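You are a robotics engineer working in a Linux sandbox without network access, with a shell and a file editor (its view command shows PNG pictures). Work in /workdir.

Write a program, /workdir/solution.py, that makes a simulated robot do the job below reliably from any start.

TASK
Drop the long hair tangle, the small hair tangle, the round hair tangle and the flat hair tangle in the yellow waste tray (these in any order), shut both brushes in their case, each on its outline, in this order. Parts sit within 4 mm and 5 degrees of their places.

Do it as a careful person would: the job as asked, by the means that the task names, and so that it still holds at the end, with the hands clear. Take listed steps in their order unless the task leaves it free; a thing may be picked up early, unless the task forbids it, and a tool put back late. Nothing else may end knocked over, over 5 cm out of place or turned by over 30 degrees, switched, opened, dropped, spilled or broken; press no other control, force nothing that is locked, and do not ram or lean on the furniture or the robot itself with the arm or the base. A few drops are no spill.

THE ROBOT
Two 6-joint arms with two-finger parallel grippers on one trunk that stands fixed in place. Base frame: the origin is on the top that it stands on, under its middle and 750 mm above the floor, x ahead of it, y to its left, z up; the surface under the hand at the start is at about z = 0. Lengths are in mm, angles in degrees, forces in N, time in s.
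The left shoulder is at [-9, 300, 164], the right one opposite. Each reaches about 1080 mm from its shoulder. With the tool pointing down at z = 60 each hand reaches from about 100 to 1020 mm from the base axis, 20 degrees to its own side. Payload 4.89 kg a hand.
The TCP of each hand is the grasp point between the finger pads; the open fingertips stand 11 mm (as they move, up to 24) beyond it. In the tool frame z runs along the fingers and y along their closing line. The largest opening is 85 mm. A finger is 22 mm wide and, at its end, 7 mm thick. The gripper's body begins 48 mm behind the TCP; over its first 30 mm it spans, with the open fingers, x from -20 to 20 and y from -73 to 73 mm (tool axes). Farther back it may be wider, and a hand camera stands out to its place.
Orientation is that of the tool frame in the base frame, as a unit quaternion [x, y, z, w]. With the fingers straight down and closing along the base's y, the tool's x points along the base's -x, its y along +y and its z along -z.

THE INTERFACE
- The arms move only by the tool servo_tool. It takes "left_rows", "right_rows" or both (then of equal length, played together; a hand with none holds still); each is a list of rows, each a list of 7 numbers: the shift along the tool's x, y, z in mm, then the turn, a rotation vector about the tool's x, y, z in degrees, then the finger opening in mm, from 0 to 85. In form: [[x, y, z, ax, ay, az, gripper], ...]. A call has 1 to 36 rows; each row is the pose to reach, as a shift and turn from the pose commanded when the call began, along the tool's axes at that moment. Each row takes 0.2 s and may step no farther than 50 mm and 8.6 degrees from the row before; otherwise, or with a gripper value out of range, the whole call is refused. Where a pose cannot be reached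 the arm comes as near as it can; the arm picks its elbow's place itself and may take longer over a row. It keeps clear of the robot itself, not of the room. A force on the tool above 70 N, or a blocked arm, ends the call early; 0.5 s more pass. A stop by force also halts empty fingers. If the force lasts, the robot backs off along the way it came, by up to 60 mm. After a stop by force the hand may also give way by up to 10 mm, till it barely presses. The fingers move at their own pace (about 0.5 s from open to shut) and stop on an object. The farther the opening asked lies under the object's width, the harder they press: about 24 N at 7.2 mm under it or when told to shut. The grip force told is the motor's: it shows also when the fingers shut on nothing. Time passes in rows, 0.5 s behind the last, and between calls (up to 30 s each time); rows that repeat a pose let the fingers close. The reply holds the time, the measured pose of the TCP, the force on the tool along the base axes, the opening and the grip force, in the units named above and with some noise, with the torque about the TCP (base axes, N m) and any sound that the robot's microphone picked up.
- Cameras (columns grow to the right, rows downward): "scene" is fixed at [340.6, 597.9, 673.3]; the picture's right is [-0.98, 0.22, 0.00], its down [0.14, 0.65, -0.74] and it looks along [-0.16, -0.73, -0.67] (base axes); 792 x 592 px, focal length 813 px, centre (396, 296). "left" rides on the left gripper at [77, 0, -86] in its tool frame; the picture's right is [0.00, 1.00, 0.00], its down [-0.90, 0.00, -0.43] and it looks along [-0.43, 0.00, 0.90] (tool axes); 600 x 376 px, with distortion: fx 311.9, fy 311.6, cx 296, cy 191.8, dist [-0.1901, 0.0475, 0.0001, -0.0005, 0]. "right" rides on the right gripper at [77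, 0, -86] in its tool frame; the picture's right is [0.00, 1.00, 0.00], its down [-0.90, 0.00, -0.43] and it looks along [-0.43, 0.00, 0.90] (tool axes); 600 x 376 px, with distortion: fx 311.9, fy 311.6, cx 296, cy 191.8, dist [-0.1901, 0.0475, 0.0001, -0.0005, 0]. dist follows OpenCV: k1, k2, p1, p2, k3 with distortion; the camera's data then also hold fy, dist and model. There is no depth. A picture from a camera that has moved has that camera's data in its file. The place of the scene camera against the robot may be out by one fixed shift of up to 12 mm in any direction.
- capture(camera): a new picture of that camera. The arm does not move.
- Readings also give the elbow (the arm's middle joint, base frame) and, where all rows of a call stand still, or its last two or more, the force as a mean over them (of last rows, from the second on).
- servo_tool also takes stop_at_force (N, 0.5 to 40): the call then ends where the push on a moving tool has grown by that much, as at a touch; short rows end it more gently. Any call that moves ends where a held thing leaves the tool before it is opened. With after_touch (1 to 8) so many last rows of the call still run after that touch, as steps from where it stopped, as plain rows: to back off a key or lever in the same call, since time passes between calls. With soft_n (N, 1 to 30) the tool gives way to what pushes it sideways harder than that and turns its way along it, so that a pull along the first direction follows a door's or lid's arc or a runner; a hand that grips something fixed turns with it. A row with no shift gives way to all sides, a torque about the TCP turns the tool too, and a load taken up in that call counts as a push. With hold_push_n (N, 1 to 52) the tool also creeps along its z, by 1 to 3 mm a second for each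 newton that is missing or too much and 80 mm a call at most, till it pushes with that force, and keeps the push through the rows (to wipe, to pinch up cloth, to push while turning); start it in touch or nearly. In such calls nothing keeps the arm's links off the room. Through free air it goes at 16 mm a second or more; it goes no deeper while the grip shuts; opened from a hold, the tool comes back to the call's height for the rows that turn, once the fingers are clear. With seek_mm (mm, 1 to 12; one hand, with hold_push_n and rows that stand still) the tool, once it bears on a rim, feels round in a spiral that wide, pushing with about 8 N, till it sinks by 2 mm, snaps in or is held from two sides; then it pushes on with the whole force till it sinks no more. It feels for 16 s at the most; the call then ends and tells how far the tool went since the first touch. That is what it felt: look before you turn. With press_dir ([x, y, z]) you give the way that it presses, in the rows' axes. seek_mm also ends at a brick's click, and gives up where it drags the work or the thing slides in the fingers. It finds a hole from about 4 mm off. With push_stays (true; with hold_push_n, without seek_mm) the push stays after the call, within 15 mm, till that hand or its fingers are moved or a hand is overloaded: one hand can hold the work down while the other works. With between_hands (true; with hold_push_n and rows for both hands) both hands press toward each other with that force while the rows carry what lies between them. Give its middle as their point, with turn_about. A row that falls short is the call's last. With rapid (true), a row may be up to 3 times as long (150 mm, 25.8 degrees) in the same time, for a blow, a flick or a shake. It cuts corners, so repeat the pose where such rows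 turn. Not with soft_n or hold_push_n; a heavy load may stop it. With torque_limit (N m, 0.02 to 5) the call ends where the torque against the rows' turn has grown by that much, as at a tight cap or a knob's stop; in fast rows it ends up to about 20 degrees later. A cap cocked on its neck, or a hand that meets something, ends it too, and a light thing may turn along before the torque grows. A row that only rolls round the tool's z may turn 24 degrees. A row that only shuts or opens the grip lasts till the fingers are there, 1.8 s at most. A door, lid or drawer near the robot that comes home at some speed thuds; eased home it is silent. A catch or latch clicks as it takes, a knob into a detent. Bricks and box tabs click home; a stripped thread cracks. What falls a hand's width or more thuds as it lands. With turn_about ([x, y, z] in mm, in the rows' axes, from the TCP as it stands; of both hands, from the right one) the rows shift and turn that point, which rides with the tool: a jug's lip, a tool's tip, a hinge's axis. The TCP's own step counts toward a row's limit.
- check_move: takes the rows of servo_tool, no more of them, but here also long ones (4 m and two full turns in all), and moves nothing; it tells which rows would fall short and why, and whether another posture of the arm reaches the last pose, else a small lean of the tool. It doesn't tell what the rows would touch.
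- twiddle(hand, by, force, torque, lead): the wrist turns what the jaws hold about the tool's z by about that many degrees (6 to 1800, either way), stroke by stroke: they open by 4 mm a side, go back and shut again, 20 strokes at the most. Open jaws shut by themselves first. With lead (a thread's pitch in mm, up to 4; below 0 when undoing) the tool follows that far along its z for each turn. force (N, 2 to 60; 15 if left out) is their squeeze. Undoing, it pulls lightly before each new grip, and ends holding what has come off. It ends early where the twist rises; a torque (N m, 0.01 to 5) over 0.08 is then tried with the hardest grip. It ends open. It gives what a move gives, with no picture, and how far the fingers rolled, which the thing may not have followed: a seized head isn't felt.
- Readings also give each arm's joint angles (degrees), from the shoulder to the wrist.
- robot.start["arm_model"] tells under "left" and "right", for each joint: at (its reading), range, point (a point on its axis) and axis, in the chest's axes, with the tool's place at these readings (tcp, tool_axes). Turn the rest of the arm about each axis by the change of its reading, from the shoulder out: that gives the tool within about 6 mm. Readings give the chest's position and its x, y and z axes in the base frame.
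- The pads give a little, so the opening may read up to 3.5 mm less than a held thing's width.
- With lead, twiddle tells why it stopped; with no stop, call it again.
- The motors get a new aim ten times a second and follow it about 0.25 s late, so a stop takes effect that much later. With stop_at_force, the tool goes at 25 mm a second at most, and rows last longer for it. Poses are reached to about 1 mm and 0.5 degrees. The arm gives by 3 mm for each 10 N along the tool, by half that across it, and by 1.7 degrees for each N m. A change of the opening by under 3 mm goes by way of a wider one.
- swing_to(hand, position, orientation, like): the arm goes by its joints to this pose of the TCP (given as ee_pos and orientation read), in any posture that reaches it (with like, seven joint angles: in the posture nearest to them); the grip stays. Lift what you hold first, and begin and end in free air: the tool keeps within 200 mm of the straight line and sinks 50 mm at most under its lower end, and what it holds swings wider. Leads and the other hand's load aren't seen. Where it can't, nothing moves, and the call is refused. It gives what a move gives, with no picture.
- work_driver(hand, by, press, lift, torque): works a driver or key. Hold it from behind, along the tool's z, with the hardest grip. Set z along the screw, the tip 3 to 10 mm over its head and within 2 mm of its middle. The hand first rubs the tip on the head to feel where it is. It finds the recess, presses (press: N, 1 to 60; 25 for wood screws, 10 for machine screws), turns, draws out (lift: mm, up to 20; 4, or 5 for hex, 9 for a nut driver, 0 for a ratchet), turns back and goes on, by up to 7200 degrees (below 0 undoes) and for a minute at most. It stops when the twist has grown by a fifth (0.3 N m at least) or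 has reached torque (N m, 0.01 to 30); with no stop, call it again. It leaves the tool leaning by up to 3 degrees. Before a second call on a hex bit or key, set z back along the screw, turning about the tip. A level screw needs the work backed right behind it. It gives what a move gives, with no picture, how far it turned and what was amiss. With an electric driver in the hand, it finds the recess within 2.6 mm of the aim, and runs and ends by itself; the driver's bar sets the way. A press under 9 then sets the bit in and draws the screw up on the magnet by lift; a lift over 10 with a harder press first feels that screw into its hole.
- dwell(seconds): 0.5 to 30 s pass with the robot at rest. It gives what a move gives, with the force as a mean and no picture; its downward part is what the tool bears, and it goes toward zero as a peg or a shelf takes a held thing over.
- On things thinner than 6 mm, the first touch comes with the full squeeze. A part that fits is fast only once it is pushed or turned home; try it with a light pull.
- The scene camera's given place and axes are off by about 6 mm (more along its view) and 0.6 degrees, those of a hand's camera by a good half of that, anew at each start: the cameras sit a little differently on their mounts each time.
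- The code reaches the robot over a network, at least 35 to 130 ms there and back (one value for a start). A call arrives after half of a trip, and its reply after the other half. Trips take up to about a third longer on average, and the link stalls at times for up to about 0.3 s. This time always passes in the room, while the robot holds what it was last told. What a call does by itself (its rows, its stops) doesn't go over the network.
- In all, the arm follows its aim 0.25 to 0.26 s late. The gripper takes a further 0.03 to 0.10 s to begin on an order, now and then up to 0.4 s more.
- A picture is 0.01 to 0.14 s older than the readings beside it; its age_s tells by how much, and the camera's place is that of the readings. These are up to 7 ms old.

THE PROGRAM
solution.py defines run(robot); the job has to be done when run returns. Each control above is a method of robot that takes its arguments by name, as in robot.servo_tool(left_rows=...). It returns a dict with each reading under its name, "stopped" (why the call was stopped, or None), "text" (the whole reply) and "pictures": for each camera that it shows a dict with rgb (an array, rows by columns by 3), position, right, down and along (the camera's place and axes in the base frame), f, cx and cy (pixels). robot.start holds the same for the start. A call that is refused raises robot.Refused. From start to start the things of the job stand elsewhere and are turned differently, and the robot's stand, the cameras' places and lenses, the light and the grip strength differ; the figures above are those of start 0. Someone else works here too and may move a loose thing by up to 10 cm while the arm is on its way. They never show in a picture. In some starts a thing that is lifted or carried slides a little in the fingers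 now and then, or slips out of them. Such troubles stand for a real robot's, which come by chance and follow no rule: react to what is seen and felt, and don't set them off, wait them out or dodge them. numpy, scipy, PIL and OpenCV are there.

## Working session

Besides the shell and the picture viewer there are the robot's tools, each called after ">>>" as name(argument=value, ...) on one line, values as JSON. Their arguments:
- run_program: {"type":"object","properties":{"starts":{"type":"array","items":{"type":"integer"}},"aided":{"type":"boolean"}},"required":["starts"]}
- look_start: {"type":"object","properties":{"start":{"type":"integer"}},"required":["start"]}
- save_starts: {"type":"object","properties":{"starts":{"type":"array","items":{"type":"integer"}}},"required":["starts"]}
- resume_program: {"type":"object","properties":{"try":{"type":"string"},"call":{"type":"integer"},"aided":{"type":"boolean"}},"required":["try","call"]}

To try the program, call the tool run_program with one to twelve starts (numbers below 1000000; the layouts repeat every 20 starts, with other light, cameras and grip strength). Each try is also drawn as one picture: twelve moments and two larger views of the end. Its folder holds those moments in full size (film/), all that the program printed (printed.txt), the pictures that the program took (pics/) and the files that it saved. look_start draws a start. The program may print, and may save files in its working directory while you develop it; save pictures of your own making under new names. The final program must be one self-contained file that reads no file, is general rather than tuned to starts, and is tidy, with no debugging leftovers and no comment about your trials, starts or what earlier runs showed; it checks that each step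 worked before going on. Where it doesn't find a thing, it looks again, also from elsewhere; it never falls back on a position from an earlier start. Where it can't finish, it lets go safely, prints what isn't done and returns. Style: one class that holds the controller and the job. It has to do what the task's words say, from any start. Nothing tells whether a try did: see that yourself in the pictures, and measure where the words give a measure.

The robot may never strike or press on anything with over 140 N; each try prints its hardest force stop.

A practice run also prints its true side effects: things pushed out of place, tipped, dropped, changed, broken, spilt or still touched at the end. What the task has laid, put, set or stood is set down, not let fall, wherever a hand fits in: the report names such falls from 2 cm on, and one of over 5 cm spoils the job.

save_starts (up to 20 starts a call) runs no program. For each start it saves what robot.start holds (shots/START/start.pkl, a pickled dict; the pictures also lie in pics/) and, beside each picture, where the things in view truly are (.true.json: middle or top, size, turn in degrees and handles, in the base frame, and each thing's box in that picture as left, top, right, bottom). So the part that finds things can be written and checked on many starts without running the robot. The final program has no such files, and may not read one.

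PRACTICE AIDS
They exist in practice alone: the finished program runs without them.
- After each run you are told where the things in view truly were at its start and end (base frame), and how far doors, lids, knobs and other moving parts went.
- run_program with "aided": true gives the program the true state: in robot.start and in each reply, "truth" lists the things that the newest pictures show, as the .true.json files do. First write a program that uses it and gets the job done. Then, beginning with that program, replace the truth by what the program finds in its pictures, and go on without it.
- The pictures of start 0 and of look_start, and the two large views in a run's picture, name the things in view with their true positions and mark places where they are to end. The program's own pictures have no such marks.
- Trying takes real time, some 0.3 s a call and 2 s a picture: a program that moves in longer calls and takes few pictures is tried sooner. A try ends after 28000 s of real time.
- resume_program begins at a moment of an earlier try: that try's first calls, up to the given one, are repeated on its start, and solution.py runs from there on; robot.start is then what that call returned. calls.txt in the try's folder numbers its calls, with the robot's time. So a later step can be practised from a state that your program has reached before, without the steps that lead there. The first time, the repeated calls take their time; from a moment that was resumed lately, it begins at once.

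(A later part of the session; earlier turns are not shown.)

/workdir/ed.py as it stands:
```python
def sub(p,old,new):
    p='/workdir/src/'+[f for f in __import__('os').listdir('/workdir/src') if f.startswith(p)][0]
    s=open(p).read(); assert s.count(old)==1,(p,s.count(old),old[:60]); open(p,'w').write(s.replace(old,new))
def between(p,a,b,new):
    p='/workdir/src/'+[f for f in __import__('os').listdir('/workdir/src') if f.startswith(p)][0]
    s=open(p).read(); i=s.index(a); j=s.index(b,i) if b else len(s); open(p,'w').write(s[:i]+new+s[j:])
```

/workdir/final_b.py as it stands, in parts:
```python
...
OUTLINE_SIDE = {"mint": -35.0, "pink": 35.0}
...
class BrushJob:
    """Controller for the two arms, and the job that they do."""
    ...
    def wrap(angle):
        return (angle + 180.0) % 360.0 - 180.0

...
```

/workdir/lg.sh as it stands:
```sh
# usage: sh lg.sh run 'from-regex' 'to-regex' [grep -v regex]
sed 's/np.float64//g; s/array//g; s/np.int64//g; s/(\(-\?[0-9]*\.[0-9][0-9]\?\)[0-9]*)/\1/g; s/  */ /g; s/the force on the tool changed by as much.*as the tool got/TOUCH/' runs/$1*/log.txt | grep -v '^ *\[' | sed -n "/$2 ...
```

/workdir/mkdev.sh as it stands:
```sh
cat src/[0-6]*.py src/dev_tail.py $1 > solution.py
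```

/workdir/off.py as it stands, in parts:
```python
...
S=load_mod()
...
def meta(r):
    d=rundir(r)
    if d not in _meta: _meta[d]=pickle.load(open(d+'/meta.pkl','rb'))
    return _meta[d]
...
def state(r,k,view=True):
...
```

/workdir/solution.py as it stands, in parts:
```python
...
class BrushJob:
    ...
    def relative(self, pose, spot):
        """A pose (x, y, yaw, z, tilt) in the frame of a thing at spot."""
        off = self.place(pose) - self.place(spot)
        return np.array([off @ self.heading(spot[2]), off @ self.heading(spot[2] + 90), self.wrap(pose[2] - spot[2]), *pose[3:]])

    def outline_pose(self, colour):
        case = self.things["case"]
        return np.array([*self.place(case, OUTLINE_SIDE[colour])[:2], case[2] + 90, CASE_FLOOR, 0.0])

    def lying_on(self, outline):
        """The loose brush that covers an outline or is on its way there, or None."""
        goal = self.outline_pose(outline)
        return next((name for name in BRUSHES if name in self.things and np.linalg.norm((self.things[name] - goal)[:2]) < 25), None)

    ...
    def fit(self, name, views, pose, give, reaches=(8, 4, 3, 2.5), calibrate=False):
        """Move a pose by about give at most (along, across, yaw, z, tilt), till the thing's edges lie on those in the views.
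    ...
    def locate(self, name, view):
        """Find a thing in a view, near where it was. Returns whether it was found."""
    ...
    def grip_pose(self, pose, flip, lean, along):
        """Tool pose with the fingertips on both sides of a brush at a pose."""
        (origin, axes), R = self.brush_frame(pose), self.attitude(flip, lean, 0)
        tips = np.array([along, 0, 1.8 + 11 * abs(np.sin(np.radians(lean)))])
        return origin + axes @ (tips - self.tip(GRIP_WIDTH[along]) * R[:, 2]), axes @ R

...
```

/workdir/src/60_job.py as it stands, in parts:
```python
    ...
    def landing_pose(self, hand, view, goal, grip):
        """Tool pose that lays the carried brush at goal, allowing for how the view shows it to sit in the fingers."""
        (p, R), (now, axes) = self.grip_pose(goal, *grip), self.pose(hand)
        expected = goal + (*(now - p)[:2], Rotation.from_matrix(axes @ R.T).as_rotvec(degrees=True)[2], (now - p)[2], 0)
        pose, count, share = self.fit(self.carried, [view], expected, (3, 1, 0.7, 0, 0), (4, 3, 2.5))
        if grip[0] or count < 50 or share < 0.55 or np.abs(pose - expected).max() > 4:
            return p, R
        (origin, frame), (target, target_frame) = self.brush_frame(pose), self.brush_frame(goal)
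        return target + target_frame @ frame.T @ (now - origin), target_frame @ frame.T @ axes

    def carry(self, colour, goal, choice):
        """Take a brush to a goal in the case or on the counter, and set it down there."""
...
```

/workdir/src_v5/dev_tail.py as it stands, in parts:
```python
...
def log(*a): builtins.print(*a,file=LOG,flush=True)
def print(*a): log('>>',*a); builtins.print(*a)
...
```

>>> run_program(starts=[70020,70040])

```text
start 70020: the program ran to its end; ended at 489 s after 206 calls; force stops 0; side effects: none; picture: runs/046_start70020/film.png
truly, at the start (base frame, mm): long hair tangle middle [348.0, -227.0, 32.0]; waste tray top [451.0, -403.0, 4.0], turned -88.0 degrees; small hair tangle middle [391.0, -229.0, 32.0]; round hair tangle middle [328.0, -111.0, 32.0]; flat hair tangle middle [288.0, -110.0, 32.0]; brush case middle [257.0, 91.0, 12.0], turned 173.0 degrees; mint hairbrush middle [248.0, -104.0, 14.0], turned -5.0 degrees; pink hairbrush middle [304.0, -234.0, 14.0], turned 4.0 degrees; yellow waste tray middle [451.0, -403.0, 18.0], turned -88.0 degrees; brush case lid middle [420.0, 72.0, 15.0], turned to 176.0 degrees (shut 0.0, open 176.0)
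truly, at the end (base frame, mm): long hair tangle middle [422.0, -417.0, 9.0]; waste tray top [451.0, -403.0, 4.0], turned -88.0 degrees; small hair tangle middle [487.0, -394.0, 8.0]; round hair tangle middle [482.0, -426.0, 9.0]; flat hair tangle middle [420.0, -380.0, 8.0]; brush case middle [252.0, 88.0, 12.0], turned 173.0 degrees; mint hairbrush middle [286.0, 84.0, 19.0], turned -96.0 degrees; pink hairbrush middle [218.0, 92.0, 19.0], turned -97.0 degrees
truly, parts that move: brush case lid turns from 0 (shut) to 176 (open) degrees: 176 at the start, 0 to 176 on the way, -0 at the end; centre table drawer slides from 0 (shut) to 344 (open) mm: 0 at the start, 0 to 0 on the way, 0 at the end; top right table drawer slides from 0 (shut) to 344 (open) mm: 0 at the start, 0 to 0 on the way, 0 at the end; middle right table drawer slides from 0 (shut) to 344 (open) mm: 0 at the start, 0 to 0 on the way, 0 at the end
The job is done.
seats [array([0.2, 0.4, 0.4]), array([2. , 0.2, 0.4])]

start 70040: the program ran to its end; ended at 543 s after 228 calls; force stops 0; side effects: none; picture: runs/046_start70040/film.png
truly, at the start (base frame, mm): long hair tangle middle [348.0, -227.0, 32.0]; waste tray top [451.0, -403.0, 4.0], turned -88.0 degrees; small hair tangle middle [391.0, -229.0, 32.0]; round hair tangle middle [328.0, -111.0, 32.0]; flat hair tangle middle [288.0, -110.0, 32.0]; brush case middle [257.0, 91.0, 12.0], turned 173.0 degrees; mint hairbrush middle [248.0, -104.0, 14.0], turned -5.0 degrees; pink hairbrush middle [304.0, -234.0, 14.0], turned 4.0 degrees; yellow waste tray middle [451.0, -403.0, 18.0], turned -88.0 degrees; brush case lid middle [420.0, 72.0, 15.0], turned to 176.0 degrees (shut 0.0, open 176.0)
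truly, at the end (base frame, mm): long hair tangle middle [422.0, -422.0, 9.0]; waste tray top [451.0, -403.0, 4.0], turned -88.0 degrees; small hair tangle middle [479.0, -395.0, 8.0]; round hair tangle middle [481.0, -428.0, 9.0]; flat hair tangle middle [417.0, -382.0, 8.0]; brush case middle [250.0, 90.0, 12.0], turned 174.0 degrees; mint hairbrush middle [284.0, 86.0, 19.0], turned -96.0 degrees; pink hairbrush middle [214.0, 94.0, 19.0], turned -96.0 degrees
truly, parts that move: brush case lid turns from 0 (shut) to 176 (open) degrees: 176 at the start, -0 to 176 on the way, -0 at the end
The job is done.
seats [array([1.7, 1.3, 0.3]), array([2. , 1. , 0.4])]
```

```bash
cd /workdir; for f in runs/046_start70020/log.txt runs/046_start70040/log.txt; do echo == $f; n=$(grep -n "stow mint" $f | head -1 | cut -d: -f1); sed -n "$n,\$p" $f | grep -v "array(\[\[\|^       \[\|play\|grip\|agree\|landing" | cut -c1-125 | sed 's/np.float64//; s/array//' | head -75; done
```

```text
== runs/046_start70020/log.txt
281 stow mint
281 inspect mint
    pic 27 right stow/inspect
     fit mint -> (([ 248.38, -106.66,   -6.04,    0.  ,    0.  ]), 199, (0.8996580690122067))
283 inspect case right
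    pic 28 right stow/lay_in/inspect
     fit case -> (([256.7 ,  89.45, 173.34,   0.  , 176.  ]), 765, (0.973581571626192))
286 carry mint [291.46  85.4  263.34   4.     0.  ] ('right', 0, 0, -13.0)
    pic 29 right stow/lay_in/carry/take_hold
     fit mint -> (([ 248.72, -104.94,   -5.57,    0.  ,    0.  ]), 199, (0.8264740557651554))
    pic 30 right stow/lay_in/carry
     fit mint -> (([292.53,  85.44, 263.  ,  50.53,   0.  ]), 97, (0.908256084969489))
311 inspect mint
    pic 31 right stow/inspect
     fit mint -> (([289.34,  85.57, 263.54,   4.  ,   0.  ]), 139, (0.9655027448705747))
     fit case -> (([257.19,  90.56, 173.48,   0.  , 176.  ]), 480, (0.8429498096598407))
     relative [289.34  85.57 263.54   4.     0.  ] -> [-32.51   1.3   90.07   4.     0.  ]
315 inspect case
    pic 32 right stow/measure_seat/inspect
     fit case -> (([256.7 ,  89.4 , 173.34,   0.  , 176.  ]), 543, (0.969296660419964))
     fit mint -> (([289.14,  84.46, 263.57,   4.  ,   0.  ]), 139, (0.9655027448705751))
     relative [289.14  84.46 263.57   4.     0.  ] -> [-32.8    1.14  90.23   4.     0.  ]
320 inspect case right
    pic 33 right stow/lay_in/inspect
     fit case -> (([256.75,  89.59, 173.38,   0.  , 176.  ]), 543, (0.9649631527150209))
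322 carry mint [291.51  85.56 263.38   4.     0.  ] ('right', 0, 0, -13.0)
    pic 34 right stow/lay_in/carry/take_hold
     fit mint -> (([290.16,  84.59, 263.36,   4.  ,   0.  ]), 139, (0.9655027448705747))
    pic 35 right stow/lay_in/carry
     fit mint -> (([292.48,  85.82, 263.06,  50.33,   0.  ]), 96, (0.9356353707738481))
346 inspect mint
    pic 36 right stow/inspect
     fit mint -> (([290.55,  86.38, 263.67,   4.  ,   0.  ]), 139, (0.9655027448705747))
     fit case -> (([257.36,  90.4 , 173.56,   0.  , 176.  ]), 480, (0.8162403446641258))
     relative [290.55  86.38 263.67   4.     0.  ] -> [-33.43   0.28  90.11   4.     0.  ]
350 stow pink
350 inspect pink
    pic 37 right stow/inspect
     fit pink -> (([ 306.46, -241.43,   -0.09,    0.  ,    0.  ]), 199, (0.9100563402904963))
355 inspect case right
    pic 38 right stow/lay_in/inspect
     fit case -> (([257.81,  90.46, 173.32,   0.  , 176.  ]), 669, (0.969833073830833))
358 carry pink [223.05  94.53 263.32   4.     0.  ] ('right', 0, 0, -13.0)
    pic 39 right stow/lay_in/carry/take_hold
     fit pink -> (([ 305.2 , -240.79,   -0.21,    0.  ,    0.  ]), 199, (0.9065134940889296))
    pic 40 right stow/lay_in/carry
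     fit pink -> (([223.81,  93.15, 263.11,  49.33,   0.  ]), 97, (0.9336064949296657))
384 inspect pink
    pic 41 right stow/inspect
     fit pink -> (([222.85,  94.08, 263.75,   4.  ,   0.  ]), 139, (0.9655027448705747))
     fit case -> (([257.82,  90.39, 173.35,   0.  , 176.  ]), 286, (0.9379035401454906))
     relative [222.85  94.08 263.75   4.     0.  ] -> [35.16  0.38 90.4   4.    0.  ]
388 stow mint
388 inspect mint
    pic 42 right stow/inspect
     fit mint -> (([290.49,  86.52, 263.65,   4.  ,   0.  ]), 139, (0.9655027448705747))
     fit case -> (([258.11,  90.49, 173.4 ,   0.  , 176.  ]), 400, (0.956187560280282))
     relative [290.49  86.52 263.65   4.     0.  ] -> [-32.62   0.22  90.24   4.     0.  ]
390 inspect case
    pic 43 right stow/measure_seat/inspect
     fit case -> (([257.24,  89.61, 173.29,   0.  , 176.  ]), 461, (0.9634790567320085))
     fit mint -> (([290.36,  85.57, 263.78,   4.  ,   0.  ]), 139, (0.9655027448705751))
     relative [290.36  85.57 263.78   4.     0.  ] -> [-33.37   0.14  90.49   4.     0.  ]
395 inspect case
    pic 44 right shut_lid/inspect
     fit case -> (([257.8 ,  89.59, 173.57,   0.  , 176.  ]), 622, (0.9668475684388234))
397 swing_lid 1 [82.0]
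    pic 45 left shut_lid/swing_lid
423 inspect case
    pic 46 right shut_lid/inspect
     fit case -> (([254.1 ,  87.96, 173.31,   0.  ,  81.18]), 627, (0.9467661767845386))
433 swing_lid -1 [0, 12, 25, 40]
    pic 47 left shut_lid/swing_lid
458 inspect case
    pic 48 right shut_lid/inspect
== runs/046_start70040/log.txt
290 stow mint
290 inspect mint
    pic 27 right stow/inspect
     fit mint -> (([ 247.08, -106.49,   -5.83,    0.  ,    0.  ]), 199, (0.9064901378780851))
292 inspect case right
    pic 28 right stow/lay_in/inspect
     fit case -> (([255.58,  89.69, 173.39,   0.  , 176.  ]), 750, (0.9625229177777234))
295 carry mint [290.34  85.67 263.39   4.     0.  ] ('right', 0, 0, -13.0)
    pic 29 right stow/lay_in/carry/take_hold
     fit mint -> (([ 247.34, -104.8 ,   -5.97,    0.  ,    0.  ]), 199, (0.7928566776046849))
    pic 30 right stow/lay_in/carry
     fit mint -> (([290.47,  84.99, 263.36,  50.03,   0.  ]), 96, (0.9356353707738482))
320 inspect mint
    pic 31 right stow/inspect
     fit mint -> (([289.06,  85.14, 263.56,   4.  ,   0.  ]), 139, (0.9655027448705747))
     fit case -> (([256.11,  91.29, 173.39,   0.  , 176.  ]), 481, (0.9569214165427551))
     relative [289.06  85.14 263.56   4.     0.  ] -> [-33.43   2.32  90.17   4.     0.  ]
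324 inspect case
    pic 32 right stow/measure_seat/inspect
     fit case -> (([255.59,  89.85, 173.39,   0.  , 176.  ]), 528, (0.9736533699204997))
     fit mint -> (([288.96,  83.68, 263.63,   4.  ,   0.  ]), 139, (0.965502744870575))
     relative [288.96  83.68 263.63   4.     0.  ] -> [-33.87   2.28  90.24   4.     0.  ]
329 inspect case right
    pic 33 right stow/lay_in/inspect
     fit case -> (([255.45,  89.88, 173.37,   0.  , 176.  ]), 528, (0.9736533699204997))
331 carry mint [290.22  85.83 263.37   4.     0.  ] ('right', 0, 0, -13.0)
    pic 34 right stow/lay_in/carry/take_hold
     fit mint -> (([290.68,  84.41, 263.42,   4.  ,   0.  ]), 139, (0.9655027448705747))
    pic 35 right stow/lay_in/carry
     fit mint -> (([290.77,  87.21, 263.49,  50.23,   0.  ]), 94, (0.9352632173693041))
356 inspect mint
    pic 36 right stow/inspect
     fit mint -> (([288.36,  86.21, 263.62,   4.  ,   0.  ]), 139, (0.9655027448705747))
     fit case -> (([255.9 ,  91.16, 173.35,   0.  , 176.  ]), 481, (0.9503011350511655))
     relative [288.36  86.21 263.62   4.     0.  ] -> [-32.81   1.15  90.27   4.     0.  ]
360 inspect case
    pic 37 right stow/measure_seat/inspect
     fit case -> (([255.59,  90.02, 173.38,   0.  , 176.  ]), 528, (0.9780122769674462))
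     fit mint -> (([288.26,  84.84, 263.66,   4.  ,   0.  ]), 139, (0.965502744870575))
     relative [288.26  84.84 263.66   4.     0.  ] -> [-33.05   1.38  90.28   4.     0.  ]
365 stow pink
365 inspect pink
    pic 38 right stow/inspect
     fit pink -> (([ 303.64, -238.4 ,    1.79,    0.  ,    0.  ]), 199, (0.9058712248275747))
369 inspect case right
    pic 39 right stow/lay_in/inspect
     fit case -> (([255.41,  89.78, 173.41,   0.  , 176.  ]), 667, (0.9793916014362363))
373 carry pink [220.64  93.79 263.41   4.     0.  ] ('right', 0, 0, -13.0)
    pic 40 right stow/lay_in/carry/take_hold
     fit pink -> (([ 303.28, -236.83,    1.66,    0.  ,    0.  ]), 199, (0.8331975313972495))
    pic 41 right stow/lay_in/carry
     fit pink -> (([220.37,  92.95, 263.4 ,  50.53,   0.  ]), 95, (0.9313004618168764))
399 inspect pink
    pic 42 right stow/inspect
     fit pink -> (([219.68,  94.13, 263.59,   4.  ,   0.  ]), 139, (0.9655027448705747))
     fit case -> (([256.28,  91.15, 173.33,   0.  , 176.  ]), 285, (0.9693204522620192))
     relative [219.68  94.13 263.59   4.     0.  ] -> [36.7   1.29 90.27  4.    0.  ]
403 stow mint
403 inspect mint
    pic 43 right stow/inspect
     fit mint -> (([288.35,  86.29, 263.61,   4.  ,   0.  ]), 139, (0.9655027448705747))
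     fit case -> (([256.72,  91.23, 173.33,   0.  , 176.  ]), 400, (0.9610886492374151))
     relative [288.35  86.29 263.61   4.     0.  ] -> [-31.99   1.23  90.28   4.     0.  ]
405 inspect case
    pic 44 right stow/measure_seat/inspect
     fit case -> (([256.14,  89.82, 173.32,   0.  , 176.  ]), 446, (0.9669546714438595))
     fit mint -> (([288.1 ,  84.83, 263.58,   4.  ,   0.  ]), 139, (0.965502744870575))
     relative [288.1   84.83 263.58   4.     0.  ] -> [-32.32   1.24  90.26   4.     0.  ]
410 inspect case right
    pic 45 right stow/lay_in/inspect
     fit case -> (([256.26,  89.81, 173.32,   0.  , 176.  ]), 448, (0.9754780350187311))
412 carry mint [291.02  85.74 263.32   4.     0.  ] ('right', 0, 0, -13.0)
    pic 46 right stow/lay_in/carry/take_hold
     fit mint -> (([289.72,  85.55, 263.41,   4.  ,   0.  ]), 139, (0.9655027448705747))
    pic 47 right stow/lay_in/carry
```

```bash
cd /workdir && python3 - <<'E'
from off import *
import os
for f in sorted(glob.glob('runs/*/meta.pkl')):
    r=os.path.dirname(f)
    try: M=meta(r)
    except Exception: continue
    n=sum(m.get('truth') is not None for m in M)
    if n: print(r,n,len(M),end='; ')
print()
print(open(glob.glob('shots/0/pics/*left*.true.json')[0]).read()[:600] if glob.glob('shots/0/pics/*left*.true.json') else os.listdir('shots/0'))
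E
```

```text
{"time_s": 0.0, "things": [{"name": "long hair tangle", "centre": [348.0, -227.0, 32.0], "corners": [[371.0, -215.0, 28.0], [367.0, -212.0, 31.0], [325.0, -231.0, 32.0], [334.0, -244.0, 31.0]], "top_z": 38.0, "box": [59, -10, 115, 52]}, {"name": "waste tray", "top": [451.0, -403.0, 4.0], "size": [114.0, 154.0], "yaw": -88.0}, {"name": "small hair tangle", "centre": [391.0, -229.0, 32.0], "corners": [[396.0, -215.0, 30.0], [392.0, -214.0, 30.0], [385.0, -243.0, 30.0], [388.0, -244.0, 30.0]], "top_z": 36.0, "box": [73, 41, 112, 70]}, {"name": "round hair tangle", "centre": [328.0, -111.0, 32.0],
```

```bash
cd /workdir && cat > t25.py <<'E'
import os; os.environ['OMP_NUM_THREADS']=os.environ['OPENBLAS_NUM_THREADS']='1'
from off import *
from scipy.spatial.transform import Rotation as Rot
def one(r):
    out=[]
    try: M=meta(r)
    except Exception: return out
    for k,m in enumerate(M[:-1]):
        if not(m['tag'].endswith('carry') and m['tag'].startswith('stow') and 'lay_else' not in m['tag'] and M[k+1]['tag']=='stow/inspect'): continue
        b,v=state(r,k); c=b.carried; hand=v['camera']; now,axes=b.pose(hand); goal=b.outline_pose(c)
        if abs(axes[2,2])<0.97: lean=None
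        best=min(((Rot.from_matrix(axes@b.grip_pose(goal,f,l,S.NECK)[1].T).magnitude(),(f,l,S.NECK)) for f in(0,180) for l in(0,12,-12,25,-25)))
        grip=best[1]
        if best[0]>0.05 or grip[0]: continue
        p,R=b.grip_pose(goal,*grip)
        exp=goal+(*(now-p)[:2],Rot.from_matrix(axes@R.T).as_rotvec(degrees=True)[2],(now-p)[2],0)
        pose,n,sh=b.fit(c,[v],exp,(3,1,0.7,0,0),(4,3,2.5))
        if n<50 or sh<0.55: continue
        inh=b.relative(pose,exp)[:3]
        cp,cn,csh=b.fit('case',[v],b.things['case'],(3,3,1,0,0),(4,3,2.5)); old=b.things['case']; b.things['case']=cp; cs=b.relative(b.outline_pose(c),goal)[:3]
        b2,v2=state(r,k+1)
        if not b2.locate(c,v2) or b2.lying_on(c)!=c: continue
        b2.locate('case',v2); seat=b2.relative(b2.things[c],b2.outline_pose(c))[:3]
        out.append((r,k,c,np.concatenate([inh,cs,seat,[csh]])))
    return out
if __name__=='__main__':
    from multiprocessing import Pool
    rs=[os.path.dirname(f) for f in sorted(glob.glob('runs/*/meta.pkl')) if int(f[5:8])>=19]
    with Pool(2) as p: R=sum(p.map(one,rs,1),[])
    for x in R[-14:]: print(x[0][5:],x[1:3],x[3])
    A=np.array([x[3] for x in R]); A=A[np.abs(A[:,6:9]).max(1)<5]; print(len(A)); print('inhand(al,ac,yaw) case(al,ac,yaw) seat(al,ac,yaw)\nmean',A.mean(0),'\nstd',A.std(0))
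    for j in range(3):
        X=np.column_stack([A[:,j],A[:,3+j],np.ones(len(A))]); w=np.linalg.lstsq(X,A[:,6+j],rcond=None)[0]; print(j,w,'res',(A[:,6+j]-X@w).std().round(2))
E
python3 t25.py; for d in runs/02[2-9]* runs/03*; do grep -l "def landing_pose" $d/solution.py; done | cut -c6-8 | uniq | tr '\n' ' '
```

```text
045_start70020 (40, 'mint') [-0.59  1.34 -0.34 -1.27  2.56  0.36  1.27 -2.5  -0.15  0.77]
045_start70020 (44, 'mint') [-0.14  1.6  -0.47 -0.97  2.93  0.33 -0.07 -3.31 -0.24  0.79]
045_start70020 (48, 'mint') [-0.38  1.22 -0.35 -1.33  2.6   0.47  1.94 -2.45 -0.24  0.82]
045_start70020 (52, 'mint') [ 0.3   1.37 -0.78 -0.83  2.71  0.35  1.66 -2.2  -0.25  0.77]
045_start70020 (56, 'mint') [ 0.29  1.11 -0.31 -1.23  2.63  0.38  1.45 -1.69 -0.23  0.78]
045_start70020 (60, 'mint') [-0.17  1.23 -0.21 -0.9   2.35  0.32  1.54 -2.44 -0.23  0.75]
045_start70020 (71, 'mint') [-0.68  1.31 -0.36 -1.1   2.2   0.28  0.47 -1.26  0.22  0.77]
046_start70020 (30, 'mint') [ 0.8   1.44 -0.68 -0.02  1.45  0.04  1.3  -2.49  0.07  0.67]
046_start70020 (35, 'mint') [-0.27  1.15 -0.3  -0.14  1.17  0.13  0.28 -1.57  0.11  0.72]
046_start70020 (40, 'pink') [ 1.    1.25 -0.25  1.2   1.26  0.49  0.38 -0.16  0.4   0.8 ]
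046_start70040 (30, 'mint') [ 0.34  0.51  0.01 -0.91  1.91 -0.04  2.32 -1.57  0.17  0.65]
046_start70040 (35, 'mint') [-0.75  0.19  0.14 -0.74  1.74 -0.04  1.15 -2.19  0.27  0.67]
046_start70040 (41, 'pink') [ 1.32  0.22  0.05 -0.48  2.32  0.49  1.29 -1.7   0.27  0.81]
046_start70040 (47, 'mint') [-1.14  0.51  0.05 -1.11  2.37 -0.06  0.96 -2.28  0.31  0.77]
61
inhand(al,ac,yaw) case(al,ac,yaw) seat(al,ac,yaw)
mean [ 0.12  0.34 -0.17  0.28  0.73  0.15  0.4  -0.6   0.06  0.68] 
std [1.38 0.85 0.33 0.94 1.03 0.35 1.03 1.08 0.32 0.09]
0 [-0.02 -0.77  0.62] res 0.74
1 [-0.17 -0.7  -0.03] res 0.72
2 [ 0.26 -0.08  0.11] res 0.31
022 024 025 034 035 036 039 
```

```bash
cd /workdir && python3 - <<'E'
from ed import *
sub('60','''        """Tool pose that lays the carried brush at goal, allowing for how the view shows it to sit in the fingers."""
''','''        """Tool pose that lays the carried brush at goal, allowing for how one view shows both it and the case below it."""
''')
sub('60','''            return p, R
        (origin, frame), (target, target_frame)''','''            return p, R
        case, count, share = self.fit("case", [view], self.things["case"], (3, 3, 1, 0, 0), (4, 3, 2.5))
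        if count > 100 and share > 0.55:
            goal = goal + (case - self.things["case"]) * (0.75, 0.75, 0, 0, 0)
        (origin, frame), (target, target_frame)''')
E
sh mkdev.sh; cat > seats.py <<'E'
"""true seat errors from aided dev runs: python3 seats.py RUNPREFIX"""
from off import *
import sys,re
E=[]
for r in sorted(glob.glob(f'runs/{sys.argv[1]}*')):
    M=meta(r); row=[]
    for k,m in enumerate(M):
        T={t['name']:t for t in (m['truth'] or [])} if not isinstance(m['truth'],dict) else {t['name']:t for t in m['truth']['things']}
        if m['tag'] in('shut_lid/inspect',) and m['things']['case'][4]>170 and 'brush case' in T:
            c=T['brush case']; a=np.radians(c['yaw']); R=np.array([[np.cos(a),np.sin(a)],[-np.sin(a),np.cos(a)]])
            for col in S.BRUSHES:
                t=T.get(col+' hairbrush')
                if t:
                    e=R@(np.array(t['centre'][:2])-c['centre'][:2])-(S.OUTLINE_SIDE[col],0); ms=m['seats'][col][:2]-(S.OUTLINE_SIDE[col],0)
                    row.append(f"{col} true {e.round(1)} {S.BrushJob.wrap(t['yaw']-c['yaw']-90):.0f} meas {ms.round(1)}"); E.append([*e,*ms])
            break
    L=open(r+'/log.txt').read()
    print(r[5:],'; '.join(row),'| carries',L.count('stow/lay_in/carry\n'),'second looks',L.count('measure_seat'),re.findall('>> (.*)',L))
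E=np.array(E); print('mean',E.mean(0),'std',E.std(0),'max true',np.hypot(*E[:,:2].T).max().round(1),'meas-true std',(E[:,2:]-E[:,:2]).std(0))
E
```

```text
(no output)
```

>>> run_program(starts=[70040,71001,71002,71003,71005,71006,71009,71012], aided=true)

```text
start 70040: the program ran to its end; ended at 431 s after 183 calls; force stops 0; side effects: none; picture: runs/047_start70040/film.png
truly, at the start (base frame, mm): long hair tangle middle [348.0, -227.0, 32.0]; waste tray top [451.0, -403.0, 4.0], turned -88.0 degrees; small hair tangle middle [391.0, -229.0, 32.0]; round hair tangle middle [328.0, -111.0, 32.0]; flat hair tangle middle [288.0, -110.0, 32.0]; brush case middle [257.0, 91.0, 12.0], turned 173.0 degrees; mint hairbrush middle [248.0, -104.0, 14.0], turned -5.0 degrees; pink hairbrush middle [304.0, -234.0, 14.0], turned 4.0 degrees; yellow waste tray middle [451.0, -403.0, 18.0], turned -88.0 degrees; brush case lid middle [420.0, 72.0, 15.0], turned to 176.0 degrees (shut 0.0, open 176.0)
truly, at the end (base frame, mm): long hair tangle middle [419.0, -425.0, 9.0]; waste tray top [451.0, -403.0, 4.0], turned -88.0 degrees; small hair tangle middle [481.0, -382.0, 8.0]; round hair tangle middle [482.0, -427.0, 9.0]; flat hair tangle middle [417.0, -379.0, 8.0]; brush case middle [254.0, 92.0, 12.0], turned 173.0 degrees; mint hairbrush middle [290.0, 87.0, 19.0], turned -97.0 degrees; pink hairbrush middle [221.0, 96.0, 19.0], turned -97.0 degrees
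truly, parts that move: brush case lid turns from 0 (shut) to 176 (open) degrees: 176 at the start, 0 to 176 on the way, -0 at the end
The job is done.
seats [array([-0.9,  0.4,  0.2]), array([0.6, 1.3, 0.4])]

start 71001: the program ran to its end; ended at 410 s after 182 calls; force stops 0; side effects: none; picture: runs/047_start71001/film.png
truly, at the start (base frame, mm): long hair tangle middle [353.0, -530.0, 32.0]; waste tray top [473.0, -690.0, 4.0], turned -112.0 degrees; small hair tangle middle [390.0, -551.0, 32.0]; round hair tangle middle [508.0, -387.0, 32.0]; flat hair tangle middle [468.0, -389.0, 32.0]; brush case middle [458.0, -193.0, 12.0], turned -48.0 degrees; mint hairbrush middle [428.0, -386.0, 14.0], turned -1.0 degrees; pink hairbrush middle [310.0, -516.0, 14.0], turned -23.0 degrees; brush case lid middle [350.0, -71.0, 15.0], turned to 176.0 degrees (shut 0.0, open 176.0); old toothbrush middle [260.0, 115.0, 8.0], turned -10.0 degrees; brush-cleaning rake middle [251.0, 180.0, 7.0], turned 10.0 degrees; yellow waste tray middle [473.0, -690.0, 18.0], turned -112.0 degrees; lilac hairbrush middle [306.0, 260.0, 14.0], turned 3.0 degrees
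truly, at the end (base frame, mm): long hair tangle middle [436.0, -697.0, 9.0]; waste tray top [473.0, -690.0, 4.0], turned -112.0 degrees; small hair tangle middle [512.0, -684.0, 8.0]; round hair tangle middle [501.0, -727.0, 12.0]; flat hair tangle middle [449.0, -654.0, 8.0]; brush case middle [464.0, -193.0, 12.0], turned -48.0 degrees; plastic cup middle [405.0, 350.0, 50.0], turned -90.0 degrees; yellow waste tray middle [473.0, -690.0, 18.0], turned -112.0 degrees; lilac hairbrush middle [306.0, 260.0, 14.0], turned 3.0 degrees; sponge middle [250.0, 350.0, 16.0]; hair dryer middle [467.0, 462.0, 35.0], turned -90.0 degrees; spray bottle middle [440.0, 595.0, 135.0], turned 0.0 degrees
truly, parts that move: brush case lid turns from 0 (shut) to 176 (open) degrees: 176 at the start, -0 to 176 on the way, -0 at the end; hair dryer switch slides from 0 (shut) to 24 (open) mm: -0 at the start, -0 to -0 on the way, -0 at the end
The job is done.
seats [array([ 0.4, -0.2, -0.1]), array([ 1.2,  0.9, -0.4])]

start 71002: the program ran to its end; ended at 458 s after 203 calls; force stops 0; side effects: none; picture: runs/047_start71002/film.png
truly, at the start (base frame, mm): long hair tangle middle [444.0, -281.0, 32.0]; waste tray top [287.0, -428.0, 4.0], turned -70.0 degrees; small hair tangle middle [485.0, -292.0, 32.0]; round hair tangle middle [255.0, -124.0, 32.0]; flat hair tangle middle [215.0, -119.0, 32.0]; brush case middle [299.0, 71.0, 12.0], turned -74.0 degrees; mint hairbrush middle [176.0, -110.0, 14.0], turned -11.0 degrees; pink hairbrush middle [399.0, -279.0, 14.0], turned -8.0 degrees; yellow waste tray middle [287.0, -428.0, 18.0], turned -70.0 degrees; brush case lid middle [255.0, 228.0, 15.0], turned to 176.0 degrees (shut 0.0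, open 176.0)
truly, at the end (base frame, mm): long hair tangle middle [266.0, -453.0, 9.0]; waste tray top [287.0, -428.0, 4.0], turned -70.0 degrees; small hair tangle middle [294.0, -391.0, 8.0]; round hair tangle middle [327.0, -437.0, 9.0]; flat hair tangle middle [252.0, -419.0, 8.0]; brush case middle [303.0, 67.0, 12.0], turned -73.0 degrees
truly, parts that move: brush case lid turns from 0 (shut) to 176 (open) degrees: 176 at the start, -0 to 176 on the way, -0 at the end
The job is done.
seats [array([ 0.8, -0.4, -0.4]), array([ 0.2,  0.5, -0.2])]

start 71003: the program ran to its end; ended at 409 s after 184 calls; force stops 0; side effects: none; picture: runs/047_start71003/film.png
truly, at the start (base frame, mm): long hair tangle middle [430.0, -299.0, 32.0]; waste tray top [407.0, -473.0, 4.0], turned -62.0 degrees; small hair tangle middle [471.0, -311.0, 32.0]; round hair tangle middle [433.0, -213.0, 32.0]; flat hair tangle middle [393.0, -215.0, 32.0]; brush case middle [330.0, 6.0, 12.0], turned -8.0 degrees; mint hairbrush middle [353.0, -213.0, 14.0], turned 0.0 degrees; pink hairbrush middle [385.0, -297.0, 14.0], turned -8.0 degrees; yellow waste tray middle [407.0, -473.0, 18.0], turned -62.0 degrees
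truly, at the end (base frame, mm): long hair tangle middle [393.0, -506.0, 9.0]; waste tray top [407.0, -473.0, 4.0], turned -62.0 degrees; small hair tangle middle [438.0, -430.0, 8.0]; round hair tangle middle [449.0, -482.0, 12.0]; flat hair tangle middle [371.0, -467.0, 8.0]; brush case middle [336.0, 8.0, 12.0], turned -8.0 degrees; old toothbrush middle [260.0, 315.0, 8.0], turned -10.0 degrees; lilac hairbrush middle [306.0, 460.0, 14.0], turned 3.0 degrees; brush-cleaning rake middle [251.0, 380.0, 7.0], turned 10.0 degrees; plastic cup middle [405.0, 550.0, 50.0], turned -90.0 degrees
truly, parts that move: brush case lid turns from 0 (shut) to 176 (open) degrees: 176 at the start, -0 to 176 on the way, -0 at the end; centre table drawer slides from 0 (shut) to 344 (open) mm: 0 at the start, 0 to 0 on the way, 0 at the end; top right table drawer slides from 0 (shut) to 344 (open) mm: 0 at the start, 0 to 0 on the way, 0 at the end; middle right table drawer slides from 0 (shut) to 344 (open) mm: 0 at the start, 0 to 0 on the way, 0 at the end
The job is done.
seats [array([-1. ,  0.2, -0.4]), array([-0.2,  1.3, -0.7])]

start 71005: the program ran to its end; ended at 454 s after 198 calls; force stops 0; side effects: none; picture: runs/047_start71005/film.png
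truly, at the start (base frame, mm): long hair tangle middle [358.0, -526.0, 32.0]; waste tray top [433.0, -685.0, 4.0], turned -115.0 degrees; small hair tangle middle [399.0, -537.0, 32.0]; round hair tangle middle [433.0, -388.0, 32.0]; flat hair tangle middle [395.0, -396.0, 32.0]; brush case middle [284.0, -186.0, 12.0], turned -28.0 degrees; mint hairbrush middle [354.0, -399.0, 14.0], turned 7.0 degrees; pink hairbrush middle [313.0, -524.0, 14.0], turned -8.0 degrees; old toothbrush middle [260.0, 115.0, 8.0], turned -10.0 degrees; brush case lid middle [139.0, -110.0, 15.0], turned to 176.0 degrees (shut 0.0, open 176.0); brush-cleaning rake middle [251.0, 180.0, 7.0], turned 10.0 degrees; yellow waste tray middle [433.0, -685.0, 18.0], turned -115.0 degrees; lilac hairbrush middle [306.0, 260.0, 14.0], turned 3.0 degrees
truly, at the end (base frame, mm): long hair tangle middle [395.0, -684.0, 9.0]; waste tray top [433.0, -685.0, 4.0], turned -115.0 degrees; small hair tangle middle [468.0, -672.0, 8.0]; round hair tangle middle [453.0, -718.0, 10.0]; flat hair tangle middle [410.0, -652.0, 8.0]; brush case middle [288.0, -183.0, 12.0], turned -26.0 degrees; yellow waste tray middle [433.0, -685.0, 18.0], turned -115.0 degrees; plastic cup middle [405.0, 350.0, 50.0], turned -90.0 degrees; lilac hairbrush middle [306.0, 260.0, 14.0], turned 3.0 degrees; hair dryer switch middle [438.0, 496.0, 44.0], slid to -0.0 (shut 0.0, open 24.0); sponge middle [250.0, 350.0, 16.0]; hair dryer middle [467.0, 462.0, 35.0], turned -90.0 degrees; spray bottle middle [440.0, 595.0, 135.0], turned 0.0 degrees
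truly, parts that move: brush case lid turns from 0 (shut) to 176 (open) degrees: 176 at the start, -0 to 176 on the way, -0 at the end; hair dryer switch slides from 0 (shut) to 24 (open) mm: -0 at the start, -0 to -0 on the way, -0 at the end
The job is done.
seats [array([-0.4,  0.6, -0.5]), array([ 1. ,  0.3, -0.3])]

start 71006: the program ran to its end; ended at 441 s after 197 calls; force stops 0; side effects: none; picture: runs/047_start71006/film.png
truly, at the start (base frame, mm): long hair tangle middle [520.0, -489.0, 32.0]; waste tray top [319.0, -610.0, 4.0], turned -91.0 degrees; small hair tangle middle [562.0, -499.0, 32.0]; round hair tangle middle [456.0, -319.0, 32.0]; flat hair tangle middle [417.0, -312.0, 32.0]; brush case middle [425.0, -104.0, 12.0], turned -106.0 degrees; mint hairbrush middle [378.0, -301.0, 14.0], turned -14.0 degrees; pink hairbrush middle [475.0, -488.0, 14.0], turned -7.0 degrees; brush case lid middle [471.0, 53.0, 15.0], turned to 176.0 degrees (shut 0.0, open 176.0); yellow waste tray middle [319.0, -610.0, 18.0], turned -91.0 degrees
truly, at the end (base frame, mm): long hair tangle middle [285.0, -629.0, 9.0]; waste tray top [319.0, -610.0, 4.0], turned -91.0 degrees; small hair tangle middle [361.0, -574.0, 8.0]; round hair tangle middle [352.0, -639.0, 12.0]; flat hair tangle middle [298.0, -598.0, 8.0]; brush case middle [425.0, -111.0, 12.0], turned -105.0 degrees; yellow waste tray middle [319.0, -610.0, 18.0], turned -91.0 degrees; plastic cup middle [405.0, 400.0, 50.0], turned -90.0 degrees; spray bottle trigger middle [403.0, 645.0, 225.0], turned to -0.0 degrees (shut 0.0, open 20.0); lilac hairbrush middle [306.0, 310.0, 14.0], turned 3.0 degrees; sponge middle [250.0, 400.0, 16.0]; brush-cleaning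 rake middle [251.0, 230.0, 7.0], turned 10.0 degrees
truly, parts that move: brush case lid turns from 0 (shut) to 176 (open) degrees: 176 at the start, -0 to 176 on the way, -0 at the end; spray bottle trigger turns from 0 (shut) to 20 (open) degrees: -0 at the start, -0 to -0 on the way, -0 at the end; centre table drawer slides from 0 (shut) to 344 (open) mm: 0 at the start, 0 to 0 on the way, 0 at the end; top right table drawer slides from 0 (shut) to 344 (open) mm: 0 at the start, 0 to 0 on the way, 0 at the end; middle right table drawer slides from 0 (shut) to 344 (open) mm: 0 at the start, 0 to 0 on the way, 0 at the end
The job is done.
seats [array([ 0.3,  2. , -0. ]), array([ 0.1,  0. , -0.3])]

start 71009: the program ran to its end; ended at 440 s after 188 calls; force stops 0; side effects: none; picture: runs/047_start71009/film.png
truly, at the start (base frame, mm): long hair tangle middle [399.0, -338.0, 32.0]; waste tray top [315.0, -522.0, 4.0], turned -119.0 degrees; small hair tangle middle [441.0, -337.0, 32.0]; round hair tangle middle [332.0, -151.0, 32.0]; flat hair tangle middle [293.0, -158.0, 32.0]; brush case middle [378.0, 37.0, 12.0], turned -151.0 degrees; mint hairbrush middle [253.0, -159.0, 14.0], turned 5.0 degrees; pink hairbrush middle [355.0, -349.0, 14.0], turned 9.0 degrees; brush case lid middle [521.0, 117.0, 15.0], turned to 176.0 degrees (shut 0.0, open 176.0); yellow waste tray middle [315.0, -522.0, 18.0], turned -119.0 degrees
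truly, at the end (base frame, mm): long hair tangle middle [276.0, -518.0, 9.0]; waste tray top [315.0, -522.0, 4.0], turned -119.0 degrees; small hair tangle middle [370.0, -513.0, 8.0]; round hair tangle middle [331.0, -561.0, 9.0]; flat hair tangle middle [300.0, -487.0, 8.0]; brush case middle [374.0, 31.0, 12.0], turned -150.0 degrees; mint hairbrush middle [406.0, 48.0, 19.0], turned -60.0 degrees; pink hairbrush middle [346.0, 14.0, 19.0], turned -60.0 degrees; yellow waste tray middle [315.0, -522.0, 18.0], turned -119.0 degrees; plastic cup middle [405.0, 500.0, 50.0], turned -90.0 degrees; lilac hairbrush middle [306.0, 410.0, 14.0], turned 3.0 degrees; brush-cleaning rake middle [251.0, 330.0, 7.0], turned 10.0 degrees; old toothbrush middle [260.0, 265.0, 8.0], turned -10.0 degrees
truly, parts that move: brush case lid turns from 0 (shut) to 176 (open) degrees: 176 at the start, 0 to 176 on the way, -0 at the end; top right table drawer slides from 0 (shut) to 344 (open) mm: 0 at the start, 0 to 0 on the way, 0 at the end
The job is done.
seats [array([-2.1,  1.2,  0.5]), array([-0.2,  1.5,  0.1])]

start 71012: the program ran to its end; ended at 419 s after 182 calls; force stops 0; side effects: none; picture: runs/047_start71012/film.png
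truly, at the start (base frame, mm): long hair tangle middle [419.0, -553.0, 32.0]; waste tray top [451.0, -706.0, 4.0], turned -102.0 degrees; small hair tangle middle [462.0, -554.0, 32.0]; round hair tangle middle [504.0, -419.0, 32.0]; flat hair tangle middle [467.0, -432.0, 32.0]; brush case middle [413.0, -225.0, 12.0], turned -65.0 degrees; mint hairbrush middle [427.0, -440.0, 14.0], turned 15.0 degrees; pink hairbrush middle [375.0, -563.0, 14.0], turned 6.0 degrees; brush case lid middle [343.0, -76.0, 15.0], turned to 176.0 degrees (shut 0.0, open 176.0); old toothbrush middle [260.0, 65.0, 8.0], turned -10.0 degrees; brush-cleaning rake middle [251.0, 130.0, 7.0], turned 10.0 degrees; lilac hairbrush middle [306.0, 210.0, 14.0], turned 3.0 degrees; plastic cup middle [405.0, 300.0, 50.0], turned -90.0 degrees; yellow waste tray middle [451.0, -706.0, 18.0], turned -102.0 degrees
truly, at the end (base frame, mm): long hair tangle middle [412.0, -719.0, 9.0]; waste tray top [451.0, -706.0, 4.0], turned -102.0 degrees; small hair tangle middle [476.0, -706.0, 8.0]; round hair tangle middle [482.0, -739.0, 9.0]; flat hair tangle middle [417.0, -672.0, 8.0]; brush case middle [412.0, -226.0, 12.0], turned -64.0 degrees; plastic cup middle [405.0, 300.0, 50.0], turned -90.0 degrees; yellow waste tray middle [451.0, -706.0, 18.0], turned -102.0 degrees; hair dryer middle [467.0, 412.0, 35.0], turned -90.0 degrees; lilac hairbrush middle [306.0, 210.0, 14.0], turned 3.0 degrees; sponge middle [250.0, 300.0, 16.0]
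truly, parts that move: brush case lid turns from 0 (shut) to 176 (open) degrees: 176 at the start, -0 to 176 on the way, -0 at the end; hair dryer switch slides from 0 (shut) to 24 (open) mm: -0 at the start, -0 to -0 on the way, -0 at the end
The job is done.
seats [array([-0.1,  1.5, -0.3]), array([ 1. ,  0.8, -0.1])]
```

```bash
cd /workdir; python3 seats.py 047; f=runs/047_start71002/log.txt; grep -n "^[0-9]* \|hair_\|loose" $f | cut -c1-120 | sed 's/np.float64//g' | head -70
```

```text
047_start70040 mint true [-0.3  0.7] 0 meas [0.6 1.3]; pink true [-1.8  0.1] 0 meas [-0.9  0.4] | carries 2 second looks 0 ['The job is done.']
047_start71001 mint true [1. 1.] -1 meas [1.2 0.9]; pink true [0.4 0.4] 0 meas [ 0.4 -0.2] | carries 2 second looks 0 ['The job is done.']
047_start71002 mint true [0.1 1.7] 0 meas [0.2 0.5]; pink true [0.4 0.2] 0 meas [ 0.8 -0.4] | carries 3 second looks 1 ['The job is done.']
047_start71003 mint true [-0.5  1.1] 0 meas [-0.2  1.3]; pink true [-1.8  0.6] 0 meas [-1.   0.2] | carries 2 second looks 0 ['The job is done.']
047_start71005 mint true [0.5 0.9] 0 meas [1.  0.3]; pink true [-1.1  2.2] 0 meas [-0.4  0.6] | carries 2 second looks 0 ['The job is done.']
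047_start71006 mint true [0.2 1.5] -1 meas [0.1 0. ]; pink true [0.6 2.9] -1 meas [0.3 2. ] | carries 2 second looks 0 ['The job is done.']
047_start71009 mint true [0.1 1. ] 0 meas [-0.2  1.5]; pink true [-2.3  1.3] 1 meas [-2.1  1.2] | carries 2 second looks 1 ['The job is done.']
047_start71012 mint true [0.1 0.8] 0 meas [1.  0.8]; pink true [-1.   1.8] 0 meas [-0.1  1.5] | carries 2 second looks 0 ['The job is done.']
mean [-0.33  1.15  0.05  0.75] std [0.94 0.72 0.83 0.65] max true 3.0 meas-true std [0.43 0.64]
1:0 survey
2:    pic 0 left survey
3:    pic 1 right survey
4:    pic 2 right survey
5:     search case -> [((300.0), (68.0), np.int64(-76))]
6:     search tray -> [((284.0), (-428.0), np.int64(-72)), ((300.0), (-424.0), n
7:     search mint -> [((176.0), (-108.0), np.int64(-12))]
8:     search pink -> [((400.0), (-284.0), np.int64(-8)), ((260.0), (-264.0), np
9:15 calibrate left
10:    pic 3 left calibrate
11:    pic 4 left calibrate
12:    pic 5 left calibrate
13:     fit outlines -> (array([298.98,  70.6 , -74.05,   0.  , 176.  ]), 1302, (0.9423478577219032))
14:38 calibrate right
15:    pic 6 right calibrate
16:    pic 7 right calibrate
17:    pic 8 right calibrate
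18:     fit outlines -> (array([300.45,  70.98, -73.92,   0.  , 176.  ]), 1305, (0.9209936152512054))
19:56 inspect mint
20:    pic 9 right clean/hair_to_pluck/inspect
21:     fit mint -> (array([ 177.05, -109.75,  -10.59,    0.  ,    0.  ]), 199, (0.8252981104762296))
22:     relative ((255.06537554473547), (-122.72593051894918), 0) -> [79.07  1.59 10.59]
23:     relative ((217.75445915214522), (-121.07443680190622), 0) -> [42.09 -3.65 10.59]
24:     hair_on mint -> [(42.09392265193387), (79.07287449392707)]
25:62 pluck mint 79.07287449392707
26:    pic 10 right clean/pluck/hold_down
27:     agree (199, (0.8521033060821396))
28:    play clean/pluck/hold_down left None off [ 0.17  0.79 -4.73] w 0.0 
29:85 pinch [ 254.77 -124.29   52.  ] [[ 0.98 -0.18  0.  ]
30: [-0.18 -0.98  0.  ]
31: [ 0.    0.   -1.  ]] 150.0
32:    play clean/pluck/pinch/move right None off [-1.57 -0.71  0.7 ] w 50.0 
33:    play clean/pluck/pinch/move right None off [-0.07 -0.81  0.  ] w 50.0 
34:     grip right -> 1.6
35:104 discard
36:    pic 11 right clean/discard/view_of_tray
37:     fit tray -> (array([ 288.23, -426.83,  -69.22,    0.  ,    0.  ]), 113, (0.9579028611611011))
38:    play clean/discard/move right None off [-0.12  0.44  0.8 ] w 1.6 
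39:     grip right -> 25.4
40:     grip right -> 60.5
41:    pic 12 right clean/discard/view_of_tray
42:     fit tray -> (array([ 288.02, -426.9 ,  -69.37,    0.  ,    0.  ]), 120, (0.9495949245419977))
43:     hair_in_tray -> 806
44:119 inspect mint
45:    pic 13 right clean/hair_to_pluck/inspect
46:     fit mint -> (array([ 176.94, -110.15,  -10.83,    0.  ,    0.  ]), 199, (0.8723624399008882))
47:     relative ((217.16128809785283), (-121.86035384358233), 0) -> [41.71 -3.94 10.83]
48:     hair_on mint -> [(41.70786516853932)]
49:124 pluck mint 41.70786516853932
50:    pic 14 right clean/pluck/hold_down
51:     agree (167, (0.8856769568930974))
52:    play clean/pluck/hold_down left None off [ 0.34  0.42 -5.13] w 0.0 
53:141 pinch [ 217.9  -117.99   52.  ] [[ 0.99  0.12  0.  ]
54: [ 0.12 -0.99  0.  ]
55: [ 0.    0.   -1.  ]] 150.0
56:    play clean/pluck/pinch/move right None off [ 0.9  -0.21  0.6 ] w 50.4 
57:    play clean/pluck/pinch/move right None off [ 0.9   0.09 -0.1 ] w 50.4 
58:     grip right -> 0.0
59:160 discard
60:    pic 15 right clean/discard/view_of_tray
61:     fit tray -> (array([ 289.22, -425.58,  -68.88,    0.  ,    0.  ]), 80, (0.9111168094444267))
62:    play clean/discard/move right None off [-0.04 -0.18  0.21] w 0.0 
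63:     grip right -> 25.6
64:     grip right -> 60.1
65:    pic 16 right clean/discard/view_of_tray
66:     fit tray -> (array([ 287.48, -426.73,  -69.33,    0.  ,    0.  ]), 112, (0.9648036989939762))
67:     hair_in_tray -> 193
68:180 inspect mint
69:    pic 17 right clean/hair_to_pluck/inspect
70:     fit mint -> (array([ 177.41, -110.26,  -10.48,    0.  ,    0.  ]), 199, (0.9058712248275747))
```

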